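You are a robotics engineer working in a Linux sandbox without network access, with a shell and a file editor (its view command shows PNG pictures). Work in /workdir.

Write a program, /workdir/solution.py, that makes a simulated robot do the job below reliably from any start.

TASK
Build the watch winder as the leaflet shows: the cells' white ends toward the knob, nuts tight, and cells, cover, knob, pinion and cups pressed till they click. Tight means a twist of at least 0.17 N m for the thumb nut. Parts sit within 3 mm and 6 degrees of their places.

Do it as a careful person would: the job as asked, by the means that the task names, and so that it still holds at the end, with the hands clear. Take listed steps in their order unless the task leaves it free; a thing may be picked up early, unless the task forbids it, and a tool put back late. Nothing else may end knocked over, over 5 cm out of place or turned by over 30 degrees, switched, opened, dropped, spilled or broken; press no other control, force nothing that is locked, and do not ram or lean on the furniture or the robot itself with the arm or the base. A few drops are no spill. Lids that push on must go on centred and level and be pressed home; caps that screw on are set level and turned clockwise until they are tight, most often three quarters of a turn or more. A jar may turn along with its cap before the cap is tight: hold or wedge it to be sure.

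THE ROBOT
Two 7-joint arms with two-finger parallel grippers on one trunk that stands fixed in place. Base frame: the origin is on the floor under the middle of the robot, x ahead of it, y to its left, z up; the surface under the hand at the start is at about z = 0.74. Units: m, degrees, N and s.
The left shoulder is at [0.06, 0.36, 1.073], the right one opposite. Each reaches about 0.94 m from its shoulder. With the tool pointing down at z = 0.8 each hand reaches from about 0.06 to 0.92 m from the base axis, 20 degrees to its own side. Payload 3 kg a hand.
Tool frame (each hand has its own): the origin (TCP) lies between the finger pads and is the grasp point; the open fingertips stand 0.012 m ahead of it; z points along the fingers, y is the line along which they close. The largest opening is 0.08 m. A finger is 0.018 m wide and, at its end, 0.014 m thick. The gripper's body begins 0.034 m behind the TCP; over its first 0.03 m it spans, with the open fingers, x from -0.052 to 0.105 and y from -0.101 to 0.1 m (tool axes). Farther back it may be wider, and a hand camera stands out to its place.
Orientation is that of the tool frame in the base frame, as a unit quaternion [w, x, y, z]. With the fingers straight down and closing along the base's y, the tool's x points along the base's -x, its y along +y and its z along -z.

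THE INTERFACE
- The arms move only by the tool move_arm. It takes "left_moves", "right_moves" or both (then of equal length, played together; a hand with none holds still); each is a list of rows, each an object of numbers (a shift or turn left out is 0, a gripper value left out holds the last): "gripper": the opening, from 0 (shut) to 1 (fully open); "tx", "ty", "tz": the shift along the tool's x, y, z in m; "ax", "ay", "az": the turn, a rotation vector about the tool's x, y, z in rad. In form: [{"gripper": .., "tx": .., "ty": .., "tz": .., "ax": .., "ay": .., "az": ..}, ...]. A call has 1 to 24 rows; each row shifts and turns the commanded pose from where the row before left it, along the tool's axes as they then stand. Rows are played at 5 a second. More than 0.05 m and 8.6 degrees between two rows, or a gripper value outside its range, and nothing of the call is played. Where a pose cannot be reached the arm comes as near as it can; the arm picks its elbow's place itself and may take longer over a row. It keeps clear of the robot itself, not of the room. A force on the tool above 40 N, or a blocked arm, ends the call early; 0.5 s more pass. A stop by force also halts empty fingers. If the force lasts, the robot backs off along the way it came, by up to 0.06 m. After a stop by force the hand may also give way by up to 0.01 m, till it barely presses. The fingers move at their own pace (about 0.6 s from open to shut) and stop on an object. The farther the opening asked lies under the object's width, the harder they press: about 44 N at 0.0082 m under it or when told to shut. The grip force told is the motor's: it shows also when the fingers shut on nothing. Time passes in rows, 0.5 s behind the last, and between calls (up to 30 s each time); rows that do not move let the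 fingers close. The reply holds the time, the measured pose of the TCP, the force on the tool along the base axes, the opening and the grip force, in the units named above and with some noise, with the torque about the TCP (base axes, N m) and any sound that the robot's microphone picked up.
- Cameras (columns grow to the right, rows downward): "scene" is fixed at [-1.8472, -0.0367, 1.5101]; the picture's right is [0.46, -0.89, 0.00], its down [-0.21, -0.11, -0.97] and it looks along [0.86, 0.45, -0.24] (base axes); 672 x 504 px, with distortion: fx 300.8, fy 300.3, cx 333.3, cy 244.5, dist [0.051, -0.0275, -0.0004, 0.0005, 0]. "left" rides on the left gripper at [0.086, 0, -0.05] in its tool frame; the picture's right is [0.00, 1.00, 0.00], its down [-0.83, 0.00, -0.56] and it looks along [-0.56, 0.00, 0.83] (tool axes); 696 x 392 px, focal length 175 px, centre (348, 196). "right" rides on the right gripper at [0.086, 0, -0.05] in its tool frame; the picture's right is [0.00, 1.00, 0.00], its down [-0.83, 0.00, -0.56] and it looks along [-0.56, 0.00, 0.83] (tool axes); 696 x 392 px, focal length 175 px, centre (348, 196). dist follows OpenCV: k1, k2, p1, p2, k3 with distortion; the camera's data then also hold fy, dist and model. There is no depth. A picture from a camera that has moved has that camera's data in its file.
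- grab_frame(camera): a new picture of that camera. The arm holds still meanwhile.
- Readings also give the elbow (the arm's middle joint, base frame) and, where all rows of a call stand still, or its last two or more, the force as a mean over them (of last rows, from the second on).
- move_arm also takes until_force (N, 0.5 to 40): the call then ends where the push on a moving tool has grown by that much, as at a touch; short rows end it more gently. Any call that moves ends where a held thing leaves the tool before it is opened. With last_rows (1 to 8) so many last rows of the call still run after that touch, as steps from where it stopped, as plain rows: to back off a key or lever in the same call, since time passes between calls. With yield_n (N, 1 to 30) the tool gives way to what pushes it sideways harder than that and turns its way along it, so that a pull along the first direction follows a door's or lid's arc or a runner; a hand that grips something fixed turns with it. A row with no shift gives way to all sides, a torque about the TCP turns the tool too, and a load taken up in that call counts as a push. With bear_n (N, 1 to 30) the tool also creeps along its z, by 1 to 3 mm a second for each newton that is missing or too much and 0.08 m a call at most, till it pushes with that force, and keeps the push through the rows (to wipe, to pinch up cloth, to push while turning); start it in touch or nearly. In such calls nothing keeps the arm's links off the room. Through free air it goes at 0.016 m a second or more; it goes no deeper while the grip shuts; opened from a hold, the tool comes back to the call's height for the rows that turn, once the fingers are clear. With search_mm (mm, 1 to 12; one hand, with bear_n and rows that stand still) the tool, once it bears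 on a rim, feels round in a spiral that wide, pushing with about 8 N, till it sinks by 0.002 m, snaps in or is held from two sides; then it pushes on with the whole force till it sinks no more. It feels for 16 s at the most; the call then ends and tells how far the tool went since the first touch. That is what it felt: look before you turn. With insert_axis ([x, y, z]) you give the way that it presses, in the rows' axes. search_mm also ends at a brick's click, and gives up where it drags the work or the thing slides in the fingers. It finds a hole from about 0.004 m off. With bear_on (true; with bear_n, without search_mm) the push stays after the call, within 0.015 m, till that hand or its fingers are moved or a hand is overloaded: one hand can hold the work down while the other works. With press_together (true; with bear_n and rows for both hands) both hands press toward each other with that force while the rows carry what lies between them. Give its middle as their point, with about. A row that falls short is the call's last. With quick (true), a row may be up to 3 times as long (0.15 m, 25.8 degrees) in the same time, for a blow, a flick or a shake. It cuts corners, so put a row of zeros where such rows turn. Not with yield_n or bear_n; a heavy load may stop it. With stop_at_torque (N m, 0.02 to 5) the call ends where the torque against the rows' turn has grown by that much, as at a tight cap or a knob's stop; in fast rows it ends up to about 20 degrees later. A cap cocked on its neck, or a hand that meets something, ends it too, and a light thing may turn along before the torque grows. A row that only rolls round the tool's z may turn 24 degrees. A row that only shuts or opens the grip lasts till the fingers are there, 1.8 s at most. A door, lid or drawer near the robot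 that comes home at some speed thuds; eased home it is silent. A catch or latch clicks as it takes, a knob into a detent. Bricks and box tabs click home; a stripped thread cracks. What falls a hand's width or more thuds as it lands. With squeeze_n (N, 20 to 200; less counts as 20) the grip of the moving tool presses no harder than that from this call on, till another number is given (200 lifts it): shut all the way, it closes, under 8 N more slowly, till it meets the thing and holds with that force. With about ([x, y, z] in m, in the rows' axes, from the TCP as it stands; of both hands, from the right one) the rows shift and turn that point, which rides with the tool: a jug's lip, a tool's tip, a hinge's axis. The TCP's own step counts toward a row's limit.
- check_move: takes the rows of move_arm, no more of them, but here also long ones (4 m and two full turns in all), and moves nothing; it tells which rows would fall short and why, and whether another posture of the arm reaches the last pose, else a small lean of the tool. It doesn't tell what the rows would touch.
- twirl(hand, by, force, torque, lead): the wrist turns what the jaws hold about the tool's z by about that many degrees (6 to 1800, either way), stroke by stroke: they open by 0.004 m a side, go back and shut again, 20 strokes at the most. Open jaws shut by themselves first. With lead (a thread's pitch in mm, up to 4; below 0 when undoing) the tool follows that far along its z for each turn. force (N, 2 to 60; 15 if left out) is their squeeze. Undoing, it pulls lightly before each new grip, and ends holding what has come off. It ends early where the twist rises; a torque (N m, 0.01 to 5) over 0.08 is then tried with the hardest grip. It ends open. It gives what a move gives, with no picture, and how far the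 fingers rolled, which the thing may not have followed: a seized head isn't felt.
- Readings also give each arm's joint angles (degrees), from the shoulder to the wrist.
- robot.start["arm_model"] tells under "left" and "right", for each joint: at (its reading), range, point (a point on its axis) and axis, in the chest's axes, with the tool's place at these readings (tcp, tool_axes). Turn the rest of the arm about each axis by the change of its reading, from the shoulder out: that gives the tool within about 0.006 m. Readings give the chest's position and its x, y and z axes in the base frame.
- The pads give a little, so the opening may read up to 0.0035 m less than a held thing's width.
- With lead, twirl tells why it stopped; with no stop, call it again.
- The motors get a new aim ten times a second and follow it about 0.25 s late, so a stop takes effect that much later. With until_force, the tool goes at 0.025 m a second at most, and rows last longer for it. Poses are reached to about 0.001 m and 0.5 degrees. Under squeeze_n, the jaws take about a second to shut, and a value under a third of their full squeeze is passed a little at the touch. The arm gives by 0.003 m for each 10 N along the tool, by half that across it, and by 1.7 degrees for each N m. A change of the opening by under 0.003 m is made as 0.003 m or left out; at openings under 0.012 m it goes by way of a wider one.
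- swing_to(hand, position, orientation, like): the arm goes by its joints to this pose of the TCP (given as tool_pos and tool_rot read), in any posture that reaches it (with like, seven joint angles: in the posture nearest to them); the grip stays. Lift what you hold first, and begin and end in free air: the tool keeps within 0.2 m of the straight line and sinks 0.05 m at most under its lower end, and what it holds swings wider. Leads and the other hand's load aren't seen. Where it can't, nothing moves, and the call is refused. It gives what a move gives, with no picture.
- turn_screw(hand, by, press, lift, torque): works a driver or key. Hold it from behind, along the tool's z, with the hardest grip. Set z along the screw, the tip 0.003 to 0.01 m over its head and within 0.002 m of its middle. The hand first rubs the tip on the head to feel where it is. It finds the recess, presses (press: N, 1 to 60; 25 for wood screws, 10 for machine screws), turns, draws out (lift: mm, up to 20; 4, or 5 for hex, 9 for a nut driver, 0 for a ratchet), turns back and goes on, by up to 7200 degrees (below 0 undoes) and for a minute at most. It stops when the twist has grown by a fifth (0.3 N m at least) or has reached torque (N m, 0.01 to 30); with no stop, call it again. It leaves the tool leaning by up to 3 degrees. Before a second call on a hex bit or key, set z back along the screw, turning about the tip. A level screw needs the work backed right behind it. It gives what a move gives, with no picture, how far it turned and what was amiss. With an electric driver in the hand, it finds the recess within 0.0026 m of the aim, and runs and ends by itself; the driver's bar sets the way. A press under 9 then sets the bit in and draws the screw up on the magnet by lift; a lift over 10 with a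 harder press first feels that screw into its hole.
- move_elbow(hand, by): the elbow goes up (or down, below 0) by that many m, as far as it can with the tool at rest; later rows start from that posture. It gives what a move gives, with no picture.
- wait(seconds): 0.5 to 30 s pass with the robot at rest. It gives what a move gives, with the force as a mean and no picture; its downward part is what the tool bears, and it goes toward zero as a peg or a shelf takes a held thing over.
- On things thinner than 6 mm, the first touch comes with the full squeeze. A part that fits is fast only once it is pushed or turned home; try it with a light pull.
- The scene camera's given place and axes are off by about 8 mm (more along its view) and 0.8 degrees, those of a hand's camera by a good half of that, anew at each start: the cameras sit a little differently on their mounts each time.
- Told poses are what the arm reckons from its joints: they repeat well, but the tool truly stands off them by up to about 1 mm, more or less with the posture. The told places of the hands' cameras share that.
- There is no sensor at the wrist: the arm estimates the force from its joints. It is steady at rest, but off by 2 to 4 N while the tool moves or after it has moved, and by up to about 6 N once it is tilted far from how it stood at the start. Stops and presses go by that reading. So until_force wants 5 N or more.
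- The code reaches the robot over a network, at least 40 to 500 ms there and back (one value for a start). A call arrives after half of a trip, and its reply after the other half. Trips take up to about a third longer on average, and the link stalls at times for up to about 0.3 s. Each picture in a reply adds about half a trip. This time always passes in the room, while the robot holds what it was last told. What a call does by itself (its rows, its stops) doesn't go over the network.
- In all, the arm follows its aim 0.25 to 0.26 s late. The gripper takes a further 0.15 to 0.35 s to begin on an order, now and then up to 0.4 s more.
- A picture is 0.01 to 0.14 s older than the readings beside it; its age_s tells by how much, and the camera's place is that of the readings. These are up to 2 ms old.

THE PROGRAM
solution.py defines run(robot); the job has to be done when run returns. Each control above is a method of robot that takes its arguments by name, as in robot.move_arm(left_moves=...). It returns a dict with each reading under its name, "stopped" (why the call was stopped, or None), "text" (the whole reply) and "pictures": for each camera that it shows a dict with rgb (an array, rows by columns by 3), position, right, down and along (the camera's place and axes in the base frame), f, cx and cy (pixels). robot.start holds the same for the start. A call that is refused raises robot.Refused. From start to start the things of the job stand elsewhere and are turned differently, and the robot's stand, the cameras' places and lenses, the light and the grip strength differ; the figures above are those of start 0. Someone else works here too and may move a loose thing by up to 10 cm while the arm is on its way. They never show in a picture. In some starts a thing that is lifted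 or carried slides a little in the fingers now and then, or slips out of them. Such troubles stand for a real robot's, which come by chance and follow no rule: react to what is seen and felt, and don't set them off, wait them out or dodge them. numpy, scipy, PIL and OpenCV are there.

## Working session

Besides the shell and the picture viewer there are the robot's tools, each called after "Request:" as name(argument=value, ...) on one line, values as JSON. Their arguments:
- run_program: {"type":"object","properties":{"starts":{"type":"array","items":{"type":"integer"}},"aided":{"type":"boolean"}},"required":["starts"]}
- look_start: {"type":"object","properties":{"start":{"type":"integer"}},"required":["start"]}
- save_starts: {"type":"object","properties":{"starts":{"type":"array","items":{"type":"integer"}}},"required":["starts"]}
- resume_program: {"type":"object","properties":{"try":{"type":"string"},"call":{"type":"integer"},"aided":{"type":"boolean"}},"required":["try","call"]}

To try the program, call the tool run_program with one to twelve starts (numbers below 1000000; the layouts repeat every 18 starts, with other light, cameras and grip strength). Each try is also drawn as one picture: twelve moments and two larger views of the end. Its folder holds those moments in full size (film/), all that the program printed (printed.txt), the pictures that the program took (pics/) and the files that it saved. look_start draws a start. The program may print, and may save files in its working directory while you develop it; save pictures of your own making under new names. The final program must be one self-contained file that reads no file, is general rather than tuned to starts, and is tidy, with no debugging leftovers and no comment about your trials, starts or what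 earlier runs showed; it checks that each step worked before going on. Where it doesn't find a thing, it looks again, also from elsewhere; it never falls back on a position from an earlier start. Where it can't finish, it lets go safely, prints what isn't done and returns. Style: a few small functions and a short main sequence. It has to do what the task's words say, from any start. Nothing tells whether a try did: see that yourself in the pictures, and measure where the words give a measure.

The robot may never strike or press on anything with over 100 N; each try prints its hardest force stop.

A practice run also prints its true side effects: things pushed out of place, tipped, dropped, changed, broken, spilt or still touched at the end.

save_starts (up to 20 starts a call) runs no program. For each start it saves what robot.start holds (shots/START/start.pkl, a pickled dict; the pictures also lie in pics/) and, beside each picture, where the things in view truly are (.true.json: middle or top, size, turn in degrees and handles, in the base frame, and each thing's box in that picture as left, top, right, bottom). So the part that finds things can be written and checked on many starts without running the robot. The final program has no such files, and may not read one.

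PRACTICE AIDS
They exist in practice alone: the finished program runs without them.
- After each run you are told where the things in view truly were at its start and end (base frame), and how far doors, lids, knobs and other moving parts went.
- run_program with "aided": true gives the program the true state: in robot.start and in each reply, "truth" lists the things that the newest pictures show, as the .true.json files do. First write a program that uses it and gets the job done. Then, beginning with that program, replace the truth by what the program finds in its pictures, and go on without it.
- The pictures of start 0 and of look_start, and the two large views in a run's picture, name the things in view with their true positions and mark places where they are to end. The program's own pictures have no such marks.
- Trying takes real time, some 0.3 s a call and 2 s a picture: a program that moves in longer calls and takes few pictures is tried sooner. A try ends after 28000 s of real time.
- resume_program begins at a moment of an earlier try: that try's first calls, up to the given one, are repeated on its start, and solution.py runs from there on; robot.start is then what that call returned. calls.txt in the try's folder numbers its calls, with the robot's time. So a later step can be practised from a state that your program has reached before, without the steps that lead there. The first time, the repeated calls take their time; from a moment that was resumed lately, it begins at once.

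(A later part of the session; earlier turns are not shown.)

```bash
cd /workdir; cat src/d_arm.py src/e_bench.py
```

```text
# ---------------------------------------------------------------- the arms

def hand_pose(position, yaw, lean=(0, 0, 0)):
    """The tool pointing down at a yaw, then leaned by a rotation vector in degrees."""
    return pose(position, turn=Rotation.from_rotvec(lean, degrees=True).as_matrix() @ pose(yaw=yaw)[:3, :3] @ DOWN)


def lean_of(tool):
    axis = np.cross([0, 0, -1], tool[:3, 2])
    return unit(axis) * np.degrees(np.arctan2(np.linalg.norm(axis), -tool[2, 2]))


class Arm:
    """An arm with its gripper, its camera and the grasp in which it holds something."""

    def __init__(self, robot, name, side):
        self.robot, self.name, self.side = robot, name, side
        self.shoulder = np.array([0.06, 0.36 * side, 1.073])
        self.parking = hand_pose((0.35, 0.55 * side, 1.05), 0)
        self.mount, self.grasp, self.clicked, self.stuck = np.eye(4), None, False, False
        self.read(robot.start)

    def read(self, reply):
        w, x, y, z = reply[f"{self.name}_tool_rot"]
        self.tool = pose(reply[f"{self.name}_tool_pos"], turn=Rotation.from_quat([x, y, z, w]).as_matrix())
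        self.opening, self.text = reply[f"{self.name}_grip_width"], reply.get("text", "")
        self.askew = abs(reply[f"{self.name}_joint angles"][2]) > 60 or abs(reply[f"{self.name}_joint angles"][4]) > 120
        self.clicked |= "snap" in self.text

    def call(self, control, **arguments):
        """Runs one of the robot's controls; tells whether nothing stopped the arm."""
        try:
            reply = control(**arguments)
        except self.robot.Refused as refusal:
            raise Trouble(f"the robot refused: {refusal}") from refusal
        self.read(reply)
        if self.grasp and ("left the tool" in self.text or self.opening < 3 * MM):
            name, self.grasp = self.grasp.thing.kind.name, None
            raise Trouble(f"the {name} slipped out of the fingers")
        return not reply["stopped"]

    def easy_yaw(self, point):
        """The tool's yaw over a point with the last joint in the middle of its range."""
        return np.degrees(np.arctan2(point[1] - self.shoulder[1], point[0] - self.shoulder[0])) - 45 * self.side

    def wrist_turn(self, tool):
        return wrap(yaw_of(tool[:3, :3] @ DOWN) - self.easy_yaw(tool[:3, 3]))

    def strain(self, tool):
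        """How near a pose is to the limits of the wrist's turn and bend, the stretch and the way across the body; 1 is at them."""
        flange = tool[:3, 3] - 0.2104 * tool[:3, 2] - self.shoulder
        stretch = np.hypot(flange @ tool[:3, 2], np.linalg.norm(np.cross(flange, tool[:3, 2])) - 0.088)
        turn = abs(self.wrist_turn(tool)) + 0.5 * np.linalg.norm(lean_of(tool))
        inward = unit((self.shoulder - tool[:3, 3])[:2]) @ tool[:2, 2]
        return np.maximum([turn / 152, inward / 0.38, abs(stretch - 0.468) / 0.24, -self.side * tool[1, 3] / 0.26], 0)

    def path(self, start, target, step):
        """Poses on the straight way to the target, turning the way that the wrist allows."""
        ends = np.array([[*end[:3, 3], self.wrist_turn(end) + self.easy_yaw(end[:3, 3]), *lean_of(end)] for end in (start, target)])
        change = ends[1] - ends[0]
        count = int(max(np.linalg.norm(change[:3]) / step, np.linalg.norm(change[3:]) / 8)) + 1
        return [hand_pose(state[:3], state[3], state[4:]) for state in np.linspace(*ends, count + 1)]

    def play(self, rows, **options):
        return self.call(self.robot.move_arm, **{f"{self.name}_moves": rows}, **options)

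    def follow(self, stops, step=0.04, opening=None, **options):
        poses, rows = [self.tool], []
        for stop in stops:
            poses += self.path(poses[-1], stop, step)[1:]
        for before, after in zip(poses, poses[1:]):
            shift = np.linalg.inv(before) @ after
            values = [*shift[:3, 3], *Rotation.from_matrix(shift[:3, :3]).as_rotvec()]
            rows.append(dict(zip(("tx", "ty", "tz", "ax", "ay", "az"), map(float, values))))
        if opening is not None:
            rows[0]["gripper"] = opening / 0.08
        return all(self.play(rows[first:first + 24], **options) for first in range(0, len(rows), 24))

    def move(self, target, step=0.04, **options):
        return self.follow([target], step, **options)

    def is_at(self, target, slack):
        return abs(self.tool - target)[:3, 3].max() < slack and abs(self.tool - target).max() < 0.05

    def go(self, target, step=0.04):
        """A move through free air, which has to arrive."""
        if not (self.is_at(target, 3 * MM) or self.move(target, step) and self.is_at(target, 8 * MM)):
            self.stuck = True
            raise Trouble(f"the {self.name} arm did not get where it was sent")

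    def straighten(self):
        """Brings elbow and wrist back to their usual posture, at a place where the tool hardly has to swing for it."""
        ready, self.stuck = hand_pose(self.shoulder + (0.545, 0, 0), 0), False
        self.move(at_height(self.tool, max(self.tool[2, 3], TABLE + 0.2)))
        self.move(raised(ready, -0.04))
        self.call(self.robot.move_elbow, hand=self.name, by=0.3)
        self.call(self.robot.swing_to, hand=self.name, position=ready[:3, 3].tolist(), orientation=[0, 0, 1, 0], like=[0, 0, 0, 118, 0, 62, 0])

    def settle(self, target):
        """Corrects what the joints leave over at the target."""
        for _ in range(5):
            error = abs(self.tool - target)
            if (error[:3, 3] < (0.25 * MM, 0.25 * MM, 0.7 * MM)).all() and error.max() < 0.003 or not self.move(target):
                break

    def sink(self, *stops):
        """Goes down slowly where something unseen might be met; a touch ends it."""
        self.follow(stops, step=5 * MM, until_force=8)
        if self.tool[2, 3] > stops[-1][2, 3] + 2.5 * MM:
            raise Trouble(f"the {self.name} hand met something on its way down")

    def press(self, goal, force=6):
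        """Goes down toward the goal till something bears with the force; returns the height that is left."""
        self.move(raised(goal, -(1 + force * 0.6) * MM), step=2 * MM, until_force=force)
        return self.tool[2, 3] - goal[2, 3]

    def wiggle(self, goal):
        """Feels round for the way into a hole; returns the height that is left."""
        self.play([{}] * 6, bear_n=8, search_mm=3)
        return self.tool[2, 3] - goal[2, 3]

    def grip(self, opening):
        self.play([{"gripper": opening / 0.08}], squeeze_n=200)

    def lift(self, height=0.03):
        target = raised(self.tool, height)
        if not self.move(target, step=10 * MM):
            self.go(target, step=4 * MM)

    def let_go(self):
        self.grasp = None
        self.grip(min(self.opening + 7 * MM, 0.08))
        self.lift()

    def look(self):
        return View(self.robot.grab_frame(camera=self.name)["pictures"][self.name], self)


# ---------------------------------------------------------------- the bench and the ways over it

TRAVEL = TABLE + 0.15


class Bench:
    """The arms and what is known of the table and the things on it."""

    def __init__(self, robot):
        self.arms = [Arm(robot, "left", 1), Arm(robot, "right", -1)]
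        self.table = self.leaflet = self.base = None
        self.rests, self.loose, self.done, self.surveys, self.begun = [], [], [], 0, False

    def seated(self):
        return [Thing(seat.kind, seat.on(self.base.pose)) for seat in self.done]

    def things(self, but=None):
        return [thing for thing in (self.leaflet, self.base, *self.rests, *self.seated(), *self.loose) if thing and thing is not but]

    def parts(self, kind):
        return [thing for thing in self.loose if thing.kind.upright is kind]

    def missing(self, kind):
        return sum(seat.kind is kind for seat in SEATS[len(self.done):]) - len(self.parts(kind))

    def claimed(self, but=None):
        """The things that leave no room for another one."""
        return [thing for thing in self.things(but) if thing.kind is not BRIDGE_REST]

    def loads(self):
        return [arm.grasp.load for arm in self.arms if arm.grasp]

    def chart(self, views, *bounds):
        return Chart(views, self.table, [self.leaflet, *self.loads()], *bounds)

    def allows(self, arm, tool, opening=0.08, but=None, limit=1.0, margin=3 * MM):
        """Whether the arm reaches the pose with its hand clear of the table and of all things but one."""
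        hand = [Thing(kind, tool) for kind in (hand_shape(round(opening / MM)), HOUSING)]
        return (arm.strain(tool).max() < limit and carry(tool, HOUSING.corners)[:, 2].min() > TABLE + 2.5 * MM
                and not any(piece.touches(thing, margin) for piece in hand for thing in self.things(but)))

    def over(self, arm, tool):
        """The pose raised for crossing the table. A load goes low, so that it cannot fall far, and rises near the base."""
        if not arm.grasp:
            return at_height(tool, max(tool[2, 3], TRAVEL))
        points = carry(tool, np.vstack([carry(np.linalg.inv(arm.grasp.offset), arm.grasp.thing.kind.cloud), HOUSING.cloud]))
        top = max(thing.place[2] + thing.kind.height for thing in (self.base, *self.seated()))
        floor = np.interp(np.linalg.norm((points - self.base.place)[:, :2], axis=1) - BASE.size, (0, 0.06), (top + 0.012, TABLE + 0.05))
        return raised(tool, max(0, (floor - points[:, 2]).max()))

    def travel(self, arm, target, opening=None):
        """Takes the hand up, across and down to the target, with the other arm out of the way."""
        for other in self.arms:
            if other is not arm and target is not arm.parking and apart(other.tool, other.parking) > 0.02:
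                self.travel(other, other.parking)
        if arm.stuck or arm.askew and not arm.grasp:
            arm.straighten()
        arm.go(self.over(arm, arm.tool))
        for detour in ([], [pose((0.55 - tool[0, 3], 0, 0)) @ tool for tool in (arm.tool, target)]):
            stops = [at_height(arm.tool, TABLE) if arm.grasp else arm.tool, *detour, target]
            way = [self.over(arm, tool) for start, end in zip(stops, stops[1:]) for tool in arm.path(start, end, 0.04)[1:]]
            if all(self.allows(arm, tool, limit=1.03) for tool in way[:-1]):
                break
        if not arm.follow(way, 0.022 if arm.grasp else 0.048, opening):
            raise Trouble(f"the {arm.name} arm met something on its way")
        arm.go(way[-1])
        arm.go(target)

    def park(self):
        for arm in self.arms:
            self.travel(arm, arm.parking)


# ---------------------------------------------------------------- looking round

def look_from(bench, arm, tools):
    views = []
    for tool in tools:
        if bench.allows(arm, tool, margin=15 * MM):
            bench.travel(arm, tool, opening=0.08)
            views.append(arm.look())
    return views


def sweep(bench, arm, rows):
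    """Views of the arm's half of the table, leaning back for its near edge; each survey takes them from other places."""
    shift = (0, 0.05, -0.04)[bench.surveys % 3]
    return look_from(bench, arm, [hand_pose((x, (y + shift) * arm.side, TABLE + 0.19), 0, (0, 15 * (x < 0.5), 0))
                                  for k, x in enumerate(rows) for y in (0.42, 0.14)[::(-1) ** k]])


def calibrate(bench, arm, marks):
    """Fits the camera's mount to views of large things from several sides."""
    outward = np.append((bench.base.place - arm.shoulder)[:2], 0)
    stretch, outward = min(np.linalg.norm(outward), 0.74), unit(outward)
    yaw, lean = arm.easy_yaw(bench.base.place) + 45 * arm.side, 20 * np.cross((0, 0, 1), outward)
    plans = [[at_height(hand_pose(arm.shoulder + outward * (stretch - back - more), yaw + turn, lean * leaned), TRAVEL)
              for more, turn, leaned in ((0, -90, 0), (0, 0, 0), (0, 90, 0), (0.08, 0, 0), (0.05, 0, 1))]
             for back in np.arange(0, 0.3, 0.02)]
    views = look_from(bench, arm, max(plans, key=lambda tools: sum(bench.allows(arm, tool, margin=15 * MM) for tool in tools)))
    if len(views) < 3:
        raise Trouble(f"the {arm.name} camera gets too few views of the base")
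    for reaches in ((10, 6, 4), (6, 3, 2, 1.5)):
        agreement = refine(marks, views, (5, 5, 0, 0, 0, 3), marks, reaches, mount_play=(5, 5, 5, 1, 1, 1))
    if agreement < 0.4:
        arm.mount = np.eye(4)
        raise Trouble(f"the {arm.name} camera's pictures do not agree")


def locate_base(bench, views):
    """Measures the base anew, and searches the same views for it if it seems to have been moved; returns by how much."""
    trials = [Thing(BASE, bench.base.pose)]
    ratings = [measure(trials[0], views, [*bench.seated(), *bench.loose, *bench.loads()])]
    if ratings[0] < 0.6:
        for found in bench.chart(views).find(BASE, [bench.leaflet], 1, least=0.08):
            trials.append(Thing(BASE, found.pose @ pose(yaw=180 * (found.pose[:3, 0] @ bench.base.pose[:3, 0] < 0))))
            ratings.append(measure(trials[1], views, bench.loads()) - 0.05)
    if max(ratings) < 0.35:
        raise Trouble("the base is not where it was")
    before, bench.base.pose = bench.base.pose, trials[np.argmax(ratings)].pose
    return apart(before, bench.base.pose)


def inspect(bench, thing):
    """Looks at a part closely from three sides and notes how it lies; tells whether it is there."""
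    arm = min(bench.arms, key=lambda arm: arm.strain(hand_pose(thing.place, arm.easy_yaw(thing.place))).max())
    inward, views = unit((arm.shoulder - thing.place) * (1, 1, 0)), []
    for turn in (-100, 0, 100):
        tools = [hand_pose(thing.place + inward * back + (0, 0, height), arm.easy_yaw(thing.place) + turn)
                 for height in (0.07, 0.11, 0.16) for back in (0, 0.04, 0.08, 0.12)]
        views += look_from(bench, arm, [tool for tool in tools if bench.allows(arm, tool, margin=15 * MM)][:1])
    bench.loose = [other for other in bench.loose if other is not thing]
    chart = bench.chart(views, thing.place[:2] - 0.07, thing.place[:2] + 0.07)
    found = [part for rating, part in chart.guesses(thing.kind.upright, bench.claimed(), 1)[:1] if rating > 0.03] if views else []
    bench.loose += found
    return bool(found)


def recover(bench, chart, kind):
    """Inspects the likeliest places for a missing part, till one of them holds it."""
    tried = []
    for _, guess in chart.guesses(kind, bench.claimed(), 3):
        if len(tried) < 3 and all(apart(guess.pose, other.pose) > 0.04 for other in tried):
            tried.append(guess)
            if inspect(bench, guess):
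                return


def take_stock(bench, views, kinds):
    """Finds the base, the rests and the parts that are still to be fitted, large things first."""
    chart = bench.chart(views)
    if bench.done:
        locate_base(bench, views)
    else:
        found = chart.find(BASE, [bench.leaflet], 1, least=0.08)
        if not found:
            raise Trouble("the base is not to be seen")
        bench.base = found[0]
        turn_to_front(bench.base, views)
    for thing in bench.loose:
        track(bench, thing, chart.nearest(thing))
    bench.rests = [rest for rest in bench.rests if rest.kind is BRIDGE_REST] + chart.find(CELL_REST, [bench.leaflet, bench.base], 1)
    for kind in kinds:
        if bench.missing(kind) and not bench.begun:
            bench.loose += chart.find(kind, bench.claimed(), bench.missing(kind))
    if not any(rest.kind is BRIDGE_REST for rest in bench.rests):
        bench.rests += [Thing(BRIDGE_REST, at_height(bridge.pose, TABLE)) for bridge in bench.parts(BRIDGE)]
    return chart


def survey(bench):
    """Looks over the whole table: the near half first, which tells where the leaflet stands."""
    bench.surveys += 1
    views = [view for arm in bench.arms for view in sweep(bench, arm, (0.4, 0.58))]
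    if not bench.done:
        bench.table, bench.leaflet = Chart(views).table()
    views += [view for arm in bench.arms[::-1] for view in sweep(bench, arm, (0.71, 0.82))]
    untried = [arm for arm in bench.arms if np.allclose(arm.mount, np.eye(4))]
    if untried:
        take_stock(bench, views, (BRIDGE, COVER, CUP))
    for arm in untried:
        calibrate(bench, arm, [bench.base, *bench.loose])
    chart, bench.begun = take_stock(bench, views, PARTS), True
    for kind in PARTS:
        for _ in range(bench.missing(kind)):
            recover(bench, chart, kind)


def track(bench, thing, views):
    """Measures a loose thing anew, and searches round its place if it seems to have been moved."""
    others, trial = [*bench.things(but=thing), *bench.loads()], Thing(thing.kind, thing.pose)
    agreement = measure(trial, views, others)
    if agreement < 0.5:
        for found in bench.chart(views, thing.place[:2] - 0.15, thing.place[:2] + 0.15).find(thing.kind, bench.claimed(but=thing), 1):
            if measure(found, views, others) > agreement + 0.1:
                trial, agreement = found, 1
    if agreement > 0.3:
        thing.pose = pose(trial.place, yaw_of(thing.pose if thing.kind.round else trial.pose))


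def update_around(bench, view, place):
    for thing in bench.loose:
        if np.linalg.norm(thing.place - place) < 0.14 and view.frames(view.project(thing.place), 10):
            track(bench, thing, [view])
```

```bash
cd /workdir; cat src/f_plans.py src/g_steps.py
```

```text
# ---------------------------------------------------------------- choosing grasps and places

SLANTS = list(itertools.product((0, 15, -15, 30, -30), (0, 10, -10, 20, -20, 30, -30, 42, -42, 52, -52)))
LEANS = (-35, 52)  # as far as the hand can lean either way with the fingertips at the table
DRAGGED = (box(224, 110, 0, 40), box(20, 40, 0, 40, 0, -57))


@dataclass(eq=False)
class Grasp:
    """An arm's hold on a thing: the tool's pose in the thing's frame and the width between the pads."""

    arm: Arm
    thing: Thing
    offset: np.ndarray
    width: float

    @property
    def tool(self):
        return self.thing.pose @ self.offset

    @property
    def load(self):
        return Thing(self.thing.kind, self.arm.tool @ np.linalg.inv(self.offset))


def effort(arm, tool):
    return (arm.strain(tool) ** 4).sum() + 0.3 * (apart(arm.tool, arm.parking) < 0.02)


def leaned(place, yaw, lean):
    """A tool leaned about its closing axis, raised so that the fingers' corners come no lower."""
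    turn = np.radians(lean)
    lift = (12 * np.cos(turn) + 9 * abs(np.sin(turn)) - 12) * MM
    return raised(hand_pose(np.array(place) * MM, yaw) @ twist((0, 0, 0, 0, turn, 0)), lift)


def grasps(bench, thing, slants=((0, 0),)):
    """The grasps that reach the thing and are clear of all else, the square and easy ones first."""
    kind = thing.kind
    for skew, lean in slants:
        yaws = range(0, 360, 15) if kind.round else (90, 270) if kind.tilt else range(0, 360, 90)
        offsets = [leaned((0, 0, kind.grip), yaw + skew, lean) for yaw in yaws]
        choices = [Grasp(arm, thing, offset, kind.width(offset[:3, 1])) for arm in bench.arms for offset in offsets]
        for grasp in sorted(choices, key=lambda grasp: effort(grasp.arm, grasp.tool)):
            if (grasp.width < 0.065 and bench.allows(grasp.arm, grasp.tool, grasp.width + 10 * MM, but=thing)
                    and not Thing(HOUSING, grasp.tool).touches(thing, 3 * MM)):
                yield grasp


def seatings(bench, grasp, seat):
    """The turns of a grasped part at which the arm reaches its seat with the fingers across the base, easiest first."""
    tools = {turn: seat.on(bench.base.pose) @ pose(yaw=turn) @ grasp.offset for turn in range(0, 360, seat.kind.period or 15)}
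    return sorted((effort(grasp.arm, tool), turn) for turn, tool in tools.items()
                  if grasp.arm.strain(tool).max() < 1 and (seat.kind in WATCHES or abs(tool[:3, 1] @ bench.base.pose[:3, 1]) > 0.999))


def direct_grasp(bench, parts, seat):
    """The easiest upright grasp that takes one of the parts to the seat, if there is one."""
    rated = [(effort(grasp.arm, grasp.tool) + cost, grasp)
             for part in parts if not part.kind.tilt for grasp in grasps(bench, part) for cost, _ in seatings(bench, grasp, seat)[:1]]
    return min(rated, key=lambda pair: pair[0])[1] if rated else None


def turning_grasps(bench, thing):
    """The grasps that lean toward a toppled thing's top, the widest turns first."""
    leans = LEANS if thing.kind.tilt == 180 else (*LEANS, -20, 37)
    return [grasp for grasp in grasps(bench, thing, [(0, lean) for lean in leans]) if thing.kind.period < 360 or grasp.offset[1, 2] > 0]


def free_spots(bench, thing, others):
    """Places on the table with room for the thing and the fingers, the nearest first."""
    spots = np.array(list(itertools.product(np.arange(0.3, 0.85, 0.015), np.arange(-0.55, 0.55, 0.015), [TABLE])))
    spots = spots[bench.table.holds(spots + (0, 0, 0.01), -thing.kind.size - 0.03)]
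    room = cKDTree(np.vstack([carry(other.pose, other.kind.cloud)[:, :2] for other in others])).query(spots[:, :2])[0]
    for other in others:
        room[other.kind.solids[0].holds(carry(np.linalg.inv(other.pose), spots), 5 * MM)] = 0
    shortfall = np.maximum(thing.kind.corners[:, 1].max() + 0.045 - room, 0)
    order = np.argsort(np.linalg.norm(spots - thing.place, axis=1) + 30 * shortfall)
    return spots[order[shortfall[order] < 0.03]]


def stopover(bench, grasp, seat=None, keep_clear=(), tipped=np.eye(4)):
    """A pose on the table to which the grasp can take its thing, and from which that can go to its seat."""
    arm, kind, others = grasp.arm, grasp.thing.kind, [*bench.things(but=grasp.thing), *keep_clear]
    takers = [other for other in bench.arms if not seat or reaches_over(other, seat.on(bench.base.pose)[:3, 3])]
    for spot in free_spots(bench, grasp.thing, others):
        if any(reaches_over(other, spot, 0.9) for other in takers):
            places = [pose(spot, yaw) @ tipped for yaw in range(0, 360, 30)]
            for place in sorted(places, key=lambda place: effort(arm, place @ grasp.offset))[:8]:
                if (bench.allows(arm, place @ grasp.offset, grasp.width + 10 * MM, but=grasp.thing, limit=0.95, margin=8 * MM)
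                        and not any(Thing(kind, place).touches(other, 15 * MM) for other in others)):
                    was, grasp.thing.pose = grasp.thing.pose, place
                    onward = not seat or (turning_grasps(bench, grasp.thing) if kind.tilt else direct_grasp(bench, [grasp.thing], seat))
                    grasp.thing.pose = was
                    if onward:
                        return place
    return None


def turnover(bench, grasp):
    """A pose on the table at which the hand leans as far as it can the other way, and so stands its toppled thing up."""
    tipped = leaned((0, 0, 15), 0, LEANS[int(grasp.offset[2, 0] < 0)]) @ np.linalg.inv(grasp.offset)
    return stopover(bench, grasp, tipped=raised(tipped, max(0, -carry(tipped, grasp.thing.kind.corners)[:, 2].min())))


def reaches_over(arm, point, limit=0.99):
    return arm.strain(hand_pose(point + (0, 0, 0.02), arm.easy_yaw(point))).max() < limit


def workable(bench, base, spare=0.0):
    """Whether a base in this pose leaves an upright hand room and reach at each seat and at the bridge."""
    places = np.array([seat.on(base)[:3, 3] for seat in SEATS])
    feet = carry(np.linalg.inv(bench.leaflet.pose), places) * (1, 1, 0)
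    hands = [thing.pose @ leaned((0, 0, BRIDGE.grip), 0, 0) for thing in bench.loose if thing.kind is BRIDGE]
    return (not LEAFLET.solids[0].holds(feet, 0.08 + spare).any()
            and all(any(reaches_over(arm, place, 0.98 - spare / 0.24) for arm in bench.arms) for place in places)
            and not any(Thing(piece, hand).touches(Thing(BASE, base), 5 * MM + spare / 2)
                        for hand in hands for piece in (HOUSING, hand_shape(42))))


def base_route(bench):
    """Poses along which to slide the base to a workable place, and the loose things that lie in that way."""
    start, others = np.array([*bench.base.place[:2], yaw_of(bench.base.pose)]), bench.things(but=bench.base)
    points = np.vstack([carry(other.pose, other.kind.cloud) for other in others])
    owners = np.repeat(np.arange(len(others)), [len(other.kind.cloud) for other in others])
    near = (np.linalg.norm(points - bench.base.place, axis=1) < 0.35) & (points[:, 2] < TABLE + 0.04)
    points, owners, best = points[near], owners[near], (np.inf, None, None)
    for change in itertools.product(np.arange(-0.15, 0.01, 0.01), np.arange(-0.1, 0.11, 0.02), range(-90, 91, 10)):
        cost = np.linalg.norm(np.multiply(change, (1, 1, 0.0015)))
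        if cost < best[0]:
            route = [pose((x, y, TABLE), yaw) for x, y, yaw in np.linspace(start, start + change, 9)[1:]]
            swept = np.any([solid.holds(carry(np.linalg.inv(step), points), 8 * MM) for step in route for solid in DRAGGED], 0)
            in_way = [others[owner] for owner in set(owners[swept])]
            cost += sum(0.1 if thing in bench.loose and thing.kind is not BRIDGE else np.inf for thing in in_way)
            if cost < best[0] and workable(bench, route[-1], spare=0.012):
                best = cost, route, in_way
    if not best[1]:
        raise Trouble("there is no room to draw the base within reach")
    return best[1:]


def base_grasp(bench, route):
    """A grasp of the base, by the motor's pocket and the front edge, that can follow the route."""
    for lean, yaw, arm in itertools.product((0, 3, -3, 6, -6), (0, 180), bench.arms):
        offset = leaned((0, -23.5, BASE.grip + 6 - 12), yaw, lean) @ pose((0, 0, -6 * MM))
        if all(bench.allows(arm, step @ offset, 0.071, but=bench.base) for step in (bench.base.pose, *route)):
            return Grasp(arm, bench.base, offset, 0.0625)
    raise Trouble("no hand gets hold of the base")


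# ---------------------------------------------------------------- taking and setting down

def unmoved(before, after):
    return apart(before, after) < 6 * MM and abs(before - after).max() < 0.1


def approach(bench, grasp):
    """Looks at a thing twice on the way down to it; tells whether it lies as the grasp was chosen for."""
    arm, thing, chosen = grasp.arm, grasp.thing, grasp.tool
    for height in (TRAVEL, chosen[2, 3] + 55 * MM):
        bench.travel(arm, at_height(grasp.tool, height), opening=grasp.width + 10 * MM)
        view = arm.look()
        update_around(bench, view, thing.place)
        if not unmoved(chosen, grasp.tool):
            return False
    if measure(thing, [view], bench.things(but=thing)) < 0.3:
        bench.loose.remove(thing)
        raise Trouble(f"the {thing.kind.name} is not where it was")
    if thing.kind in WATCHES:
        turn_to_crown(thing, [view])
    return unmoved(chosen, grasp.tool) and bench.allows(arm, grasp.tool, grasp.width + 10 * MM, but=thing, limit=1.03, margin=0)


def pick(bench, grasp):
    """Takes a thing up; tells whether it was there to be taken in that grasp."""
    arm, thing = grasp.arm, grasp.thing
    if not approach(bench, grasp):
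        return False
    arm.sink(raised(grasp.tool, 35 * MM), grasp.tool)
    arm.settle(grasp.tool)
    arm.grip(0)
    bench.loose.remove(thing)
    if not min(map(thing.kind.width, np.eye(3)[:2])) - 4.5 * MM < arm.opening < grasp.width + 2.5 * MM:
        arm.let_go()
        raise Trouble(f"the fingers did not close on the {thing.kind.name}")
    held = np.linalg.inv(grasp.offset)
    held[:3, 3] = carry(np.linalg.inv(arm.tool), thing.place) * (1, 0, 1)
    grasp.offset, arm.grasp = np.linalg.inv(held), grasp
    arm.lift(0.02)
    return True


def set_down(bench, grasp, place):
    arm, thing, goal = grasp.arm, grasp.thing, place @ grasp.offset
    bench.travel(arm, bench.over(arm, goal))
    update_around(bench, arm.look(), place[:3, 3])
    if any(Thing(thing.kind, place).touches(other, 5 * MM) for other in bench.things()):
        raise Trouble(f"the place for the {thing.kind.name} is taken")
    arm.move(raised(goal, -0.5 * MM), step=4 * MM, until_force=6)
    if arm.tool[2, 3] > goal[2, 3] + 9 * MM:
        raise Trouble(f"the {thing.kind.name} met something on its way down")
    arm.let_go()
    thing.pose = place
    bench.loose.append(thing)


def shift(bench, thing, seat=None, keep_clear=()):
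    """Moves a thing to a free place on the table; if no hand gets at it, its nearest neighbour goes first."""
    nearest = sorted(bench.loose, key=lambda other: apart(other.pose, thing.pose))
    for other in nearest[:3]:
        for grasp in itertools.islice(grasps(bench, other, SLANTS), 4):
            place = stopover(bench, grasp, seat, keep_clear) if other is thing else stopover(bench, grasp, None, [other, *keep_clear])
            if place is not None:
                if pick(bench, grasp):
                    set_down(bench, grasp, place)
                return
    raise Trouble(f"no hand can bring the {thing.kind.name} nearer")


def stand_up(bench, thing, seat):
    """Turns a toppled thing back by about a right angle and looks how it has come to lie."""
    for grasp in turning_grasps(bench, thing):
        place = turnover(bench, grasp)
        if place is not None:
            if pick(bench, grasp):
                set_down(bench, grasp, place)
                inspect(bench, thing)
            return
    shift(bench, thing, seat)


def take(bench, seat):
    """Takes up a part in a grasp that brings it to its seat, by way of other places if need be."""
    for _ in range(12):
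        parts = bench.parts(seat.kind)
        if not parts:
            raise Trouble(f"the {seat.kind.name} is not to be seen")
        grasp = direct_grasp(bench, parts, seat)
        if not grasp:
            part = min(parts, key=lambda part: apart(part.pose, seat.on(bench.base.pose)))
            (stand_up if part.kind.tilt else shift)(bench, part, seat)
        elif pick(bench, grasp):
            return grasp
    raise Trouble(f"the {seat.kind.name} could not be taken up")


def drag_base(bench, route):
    """Slides the base along the route by its motor pocket and its front edge."""
    grasp = base_grasp(bench, route)
    arm = grasp.arm
    for height in (TRAVEL, TABLE + 0.07):
        bench.travel(arm, at_height(grasp.tool, height), opening=grasp.width + 8.5 * MM)
        if locate_base(bench, [arm.look()]) > 10 * MM:
            return
    arm.settle(raised(grasp.tool, 35 * MM))
    if arm.press(raised(grasp.tool, 4 * MM)) > 0 and arm.wiggle(grasp.tool) > 4 * MM:
        raise Trouble("the finger did not find the motor's pocket")
    arm.move(at_height(arm.tool, grasp.tool[2, 3]))
    arm.grip(0)
    for step in route:
        if not arm.move(step @ grasp.offset, step=8 * MM):
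            break
    bench.base.pose = at_height(pose(grasp.load.place, yaw_of(grasp.load.pose)), TABLE)
    arm.let_go()
    bench.travel(arm, at_height(arm.tool, TRAVEL))
    locate_base(bench, [arm.look()])


def bring_base_in_reach(bench):
    for _ in range(8):
        if workable(bench, bench.base.pose):
            return
        route, in_way = base_route(bench)
        if in_way:
            shift(bench, in_way[0], keep_clear=[Thing(BASE, step) for step in route])
        else:
            drag_base(bench, route)
    raise Trouble("the base is still out of reach")


# ---------------------------------------------------------------- fitting

def aim(bench, grasp, seat):
    """Brings a held part down over its seat, measuring the base on the way; returns the part's pose in the seat."""
    arm = grasp.arm
    for _ in range(3):
        turns = seatings(bench, grasp, seat)
        if not turns:
            break
        home = Thing(seat.kind, seat.on(bench.base.pose) @ pose(yaw=turns[0][1]))
        bench.travel(arm, bench.over(arm, home.pose @ grasp.offset))
        if locate_base(bench, [arm.look()]) < 6 * MM:
            arm.sink(raised(seat.on(bench.base.pose) @ pose(yaw=turns[0][1]) @ grasp.offset, (seat.guide + 12) * MM))
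            view = arm.look()
            check_hold(grasp, view)
            if locate_base(bench, [view]) < 6 * MM:
                return seat.on(bench.base.pose) @ pose(yaw=turns[0][1])
    raise Trouble(f"the {seat.kind.name} does not get to its seat")


def check_hold(grasp, view):
    """Makes up for a part having slid down in the fingers."""
    load = grasp.load
    if refine([load], [view], (0.4, 0.4, 4, 0, 0, 0), reaches=(6, 3, 2, 1.5)) < 0.15:
        raise Trouble(f"the {load.kind.name} sits askew in the fingers")
    slide = grasp.load.place[2] - load.place[2]
    if slide > 1.5 * MM:
        grasp.offset = raised(grasp.offset, slide)


def insert(arm, seat, goal):
    """Feels a held part onto its guide and pushes it down; a nut is left on top of its thread."""
    hung, arm.clicked = (seat.stop + 3) * MM, False
    for _ in range(3):
        arm.settle(raised(goal, (seat.guide + 3) * MM))
        height = arm.press(goal)
        if height > hung:
            height = arm.wiggle(goal)
        if height < hung:
            break
    else:
        raise Trouble(f"the {seat.kind.name} does not go in")
    if seat.kind is not NUT and (seat.click or height > 1.5 * MM) and not arm.clicked:
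        arm.press(at_height(arm.tool, goal[2, 3]), 12 if seat.kind.shiny else 24)


def press_home(arm, seat, goal):
    """Presses a part with the shut fingertips till it clicks."""
    top = at_height(goal, TABLE + (seat.place[2] + seat.click + 12) * MM)
    arm.grip(0)
    arm.settle(raised(top, 12 * MM))
    height = arm.press(top)
    if height < (seat.stop + 2) * MM:
        height = arm.press(top, 26)
    arm.lift()
    if not arm.clicked and height > 1 * MM:
        raise Trouble(f"the {seat.kind.name} does not click")


def screw_down(arm, goal):
    """Spins a nut down in strokes over the wrist's whole range, and tightens it by the twist."""
    roll, rows = 23.9, 11
    start = hand_pose(goal[:3, 3] + (0, 0, 1.5 * MM), arm.easy_yaw(goal[:3, 3]) + roll * rows / 2)
    arm.grasp = None
    for _ in range(8):
        arm.grip(0.03)
        arm.play([{"az": -np.radians(roll)}] * max(1, round((roll * rows / 2 - arm.wrist_turn(arm.tool)) / roll)))
        arm.move(start)
        arm.settle(start)
        arm.play([{"gripper": 0}] + [{"az": np.radians(roll), "tz": roll / 360 * MM}] * rows, squeeze_n=25)
    arm.grip(0.03)
    arm.play([{"az": -np.radians(roll)}] * 5)
    stops = 0
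    for _ in range(5):
        arm.settle(hand_pose(start[:3, 3], arm.easy_yaw(goal[:3, 3])))
        arm.call(arm.robot.twirl, hand=arm.name, by=720, force=60, torque=0.25, lead=1)
        stops += "torque asked" in arm.text
        if stops == 2:
            return
    raise Trouble("the thumb nut does not come tight")


def confirm(bench, arm, seat, home):
    """Looks whether a part that has been let go lies in its seat; one that stands high counts as loose again."""
    part = Thing(seat.kind, home)
    if refine([part], [arm.look()], (1, 1, 3, 0, 0, 0), [bench.base, *bench.seated()], (5, 3, 2, 1.5)) < 0.25:
        raise Trouble(f"the {seat.kind.name} is not in its seat")
    if part.place[2] > home[2, 3] + 3.5 * MM:
        bench.loose.append(part)
        raise Trouble(f"the {seat.kind.name} stands too high")


def fit(bench, seat):
    """Takes a part, puts it in its seat and makes it fast."""
    grasp = take(bench, seat)
    arm, home = grasp.arm, aim(bench, grasp, seat)
    goal = home @ grasp.offset
    insert(arm, seat, goal)
    if seat.kind is NUT:
        screw_down(arm, goal)
    arm.let_go()
    if seat.click and not arm.clicked:
        press_home(arm, seat, goal)
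    if not arm.clicked:
        confirm(bench, arm, seat, home)
    bench.done.append(seat)


# ---------------------------------------------------------------- the job

def free_hands(bench):
    """Sets down whatever a hand still holds."""
    for arm in bench.arms:
        if arm.grasp:
            place = stopover(bench, arm.grasp)
            if place is None:
                raise Trouble(f"there is no room to set the {arm.grasp.thing.kind.name} down")
            arm.lift()
            thing = arm.grasp.thing
            set_down(bench, arm.grasp, place)
            inspect(bench, thing)


def persist(bench, step, *arguments, attempts=8):
    """Runs a step; if it fails, again with free hands and after a new look round."""
    for attempt in range(attempts):
        try:
            if attempt or not bench.surveys:
                free_hands(bench)
                survey(bench)
            return step(bench, *arguments)
        except Trouble as trouble:
            print(f"Attempt {attempt + 1}: {trouble}.")
    raise Trouble("the attempts are used up")


def run(robot):
    bench = Bench(robot)
    try:
        persist(bench, bring_base_in_reach)
        for seat in SEATS:
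            persist(bench, fit, seat)
        print("The watch winder is built.")
    except Trouble as trouble:
        print(f"Stopped: {trouble}. Not fitted: {', '.join(seat.kind.name for seat in SEATS[len(bench.done):])}.")
    try:
        free_hands(bench)
        bench.park()
    except Trouble as trouble:
        print(f"The arms are not parked: {trouble}.")
```

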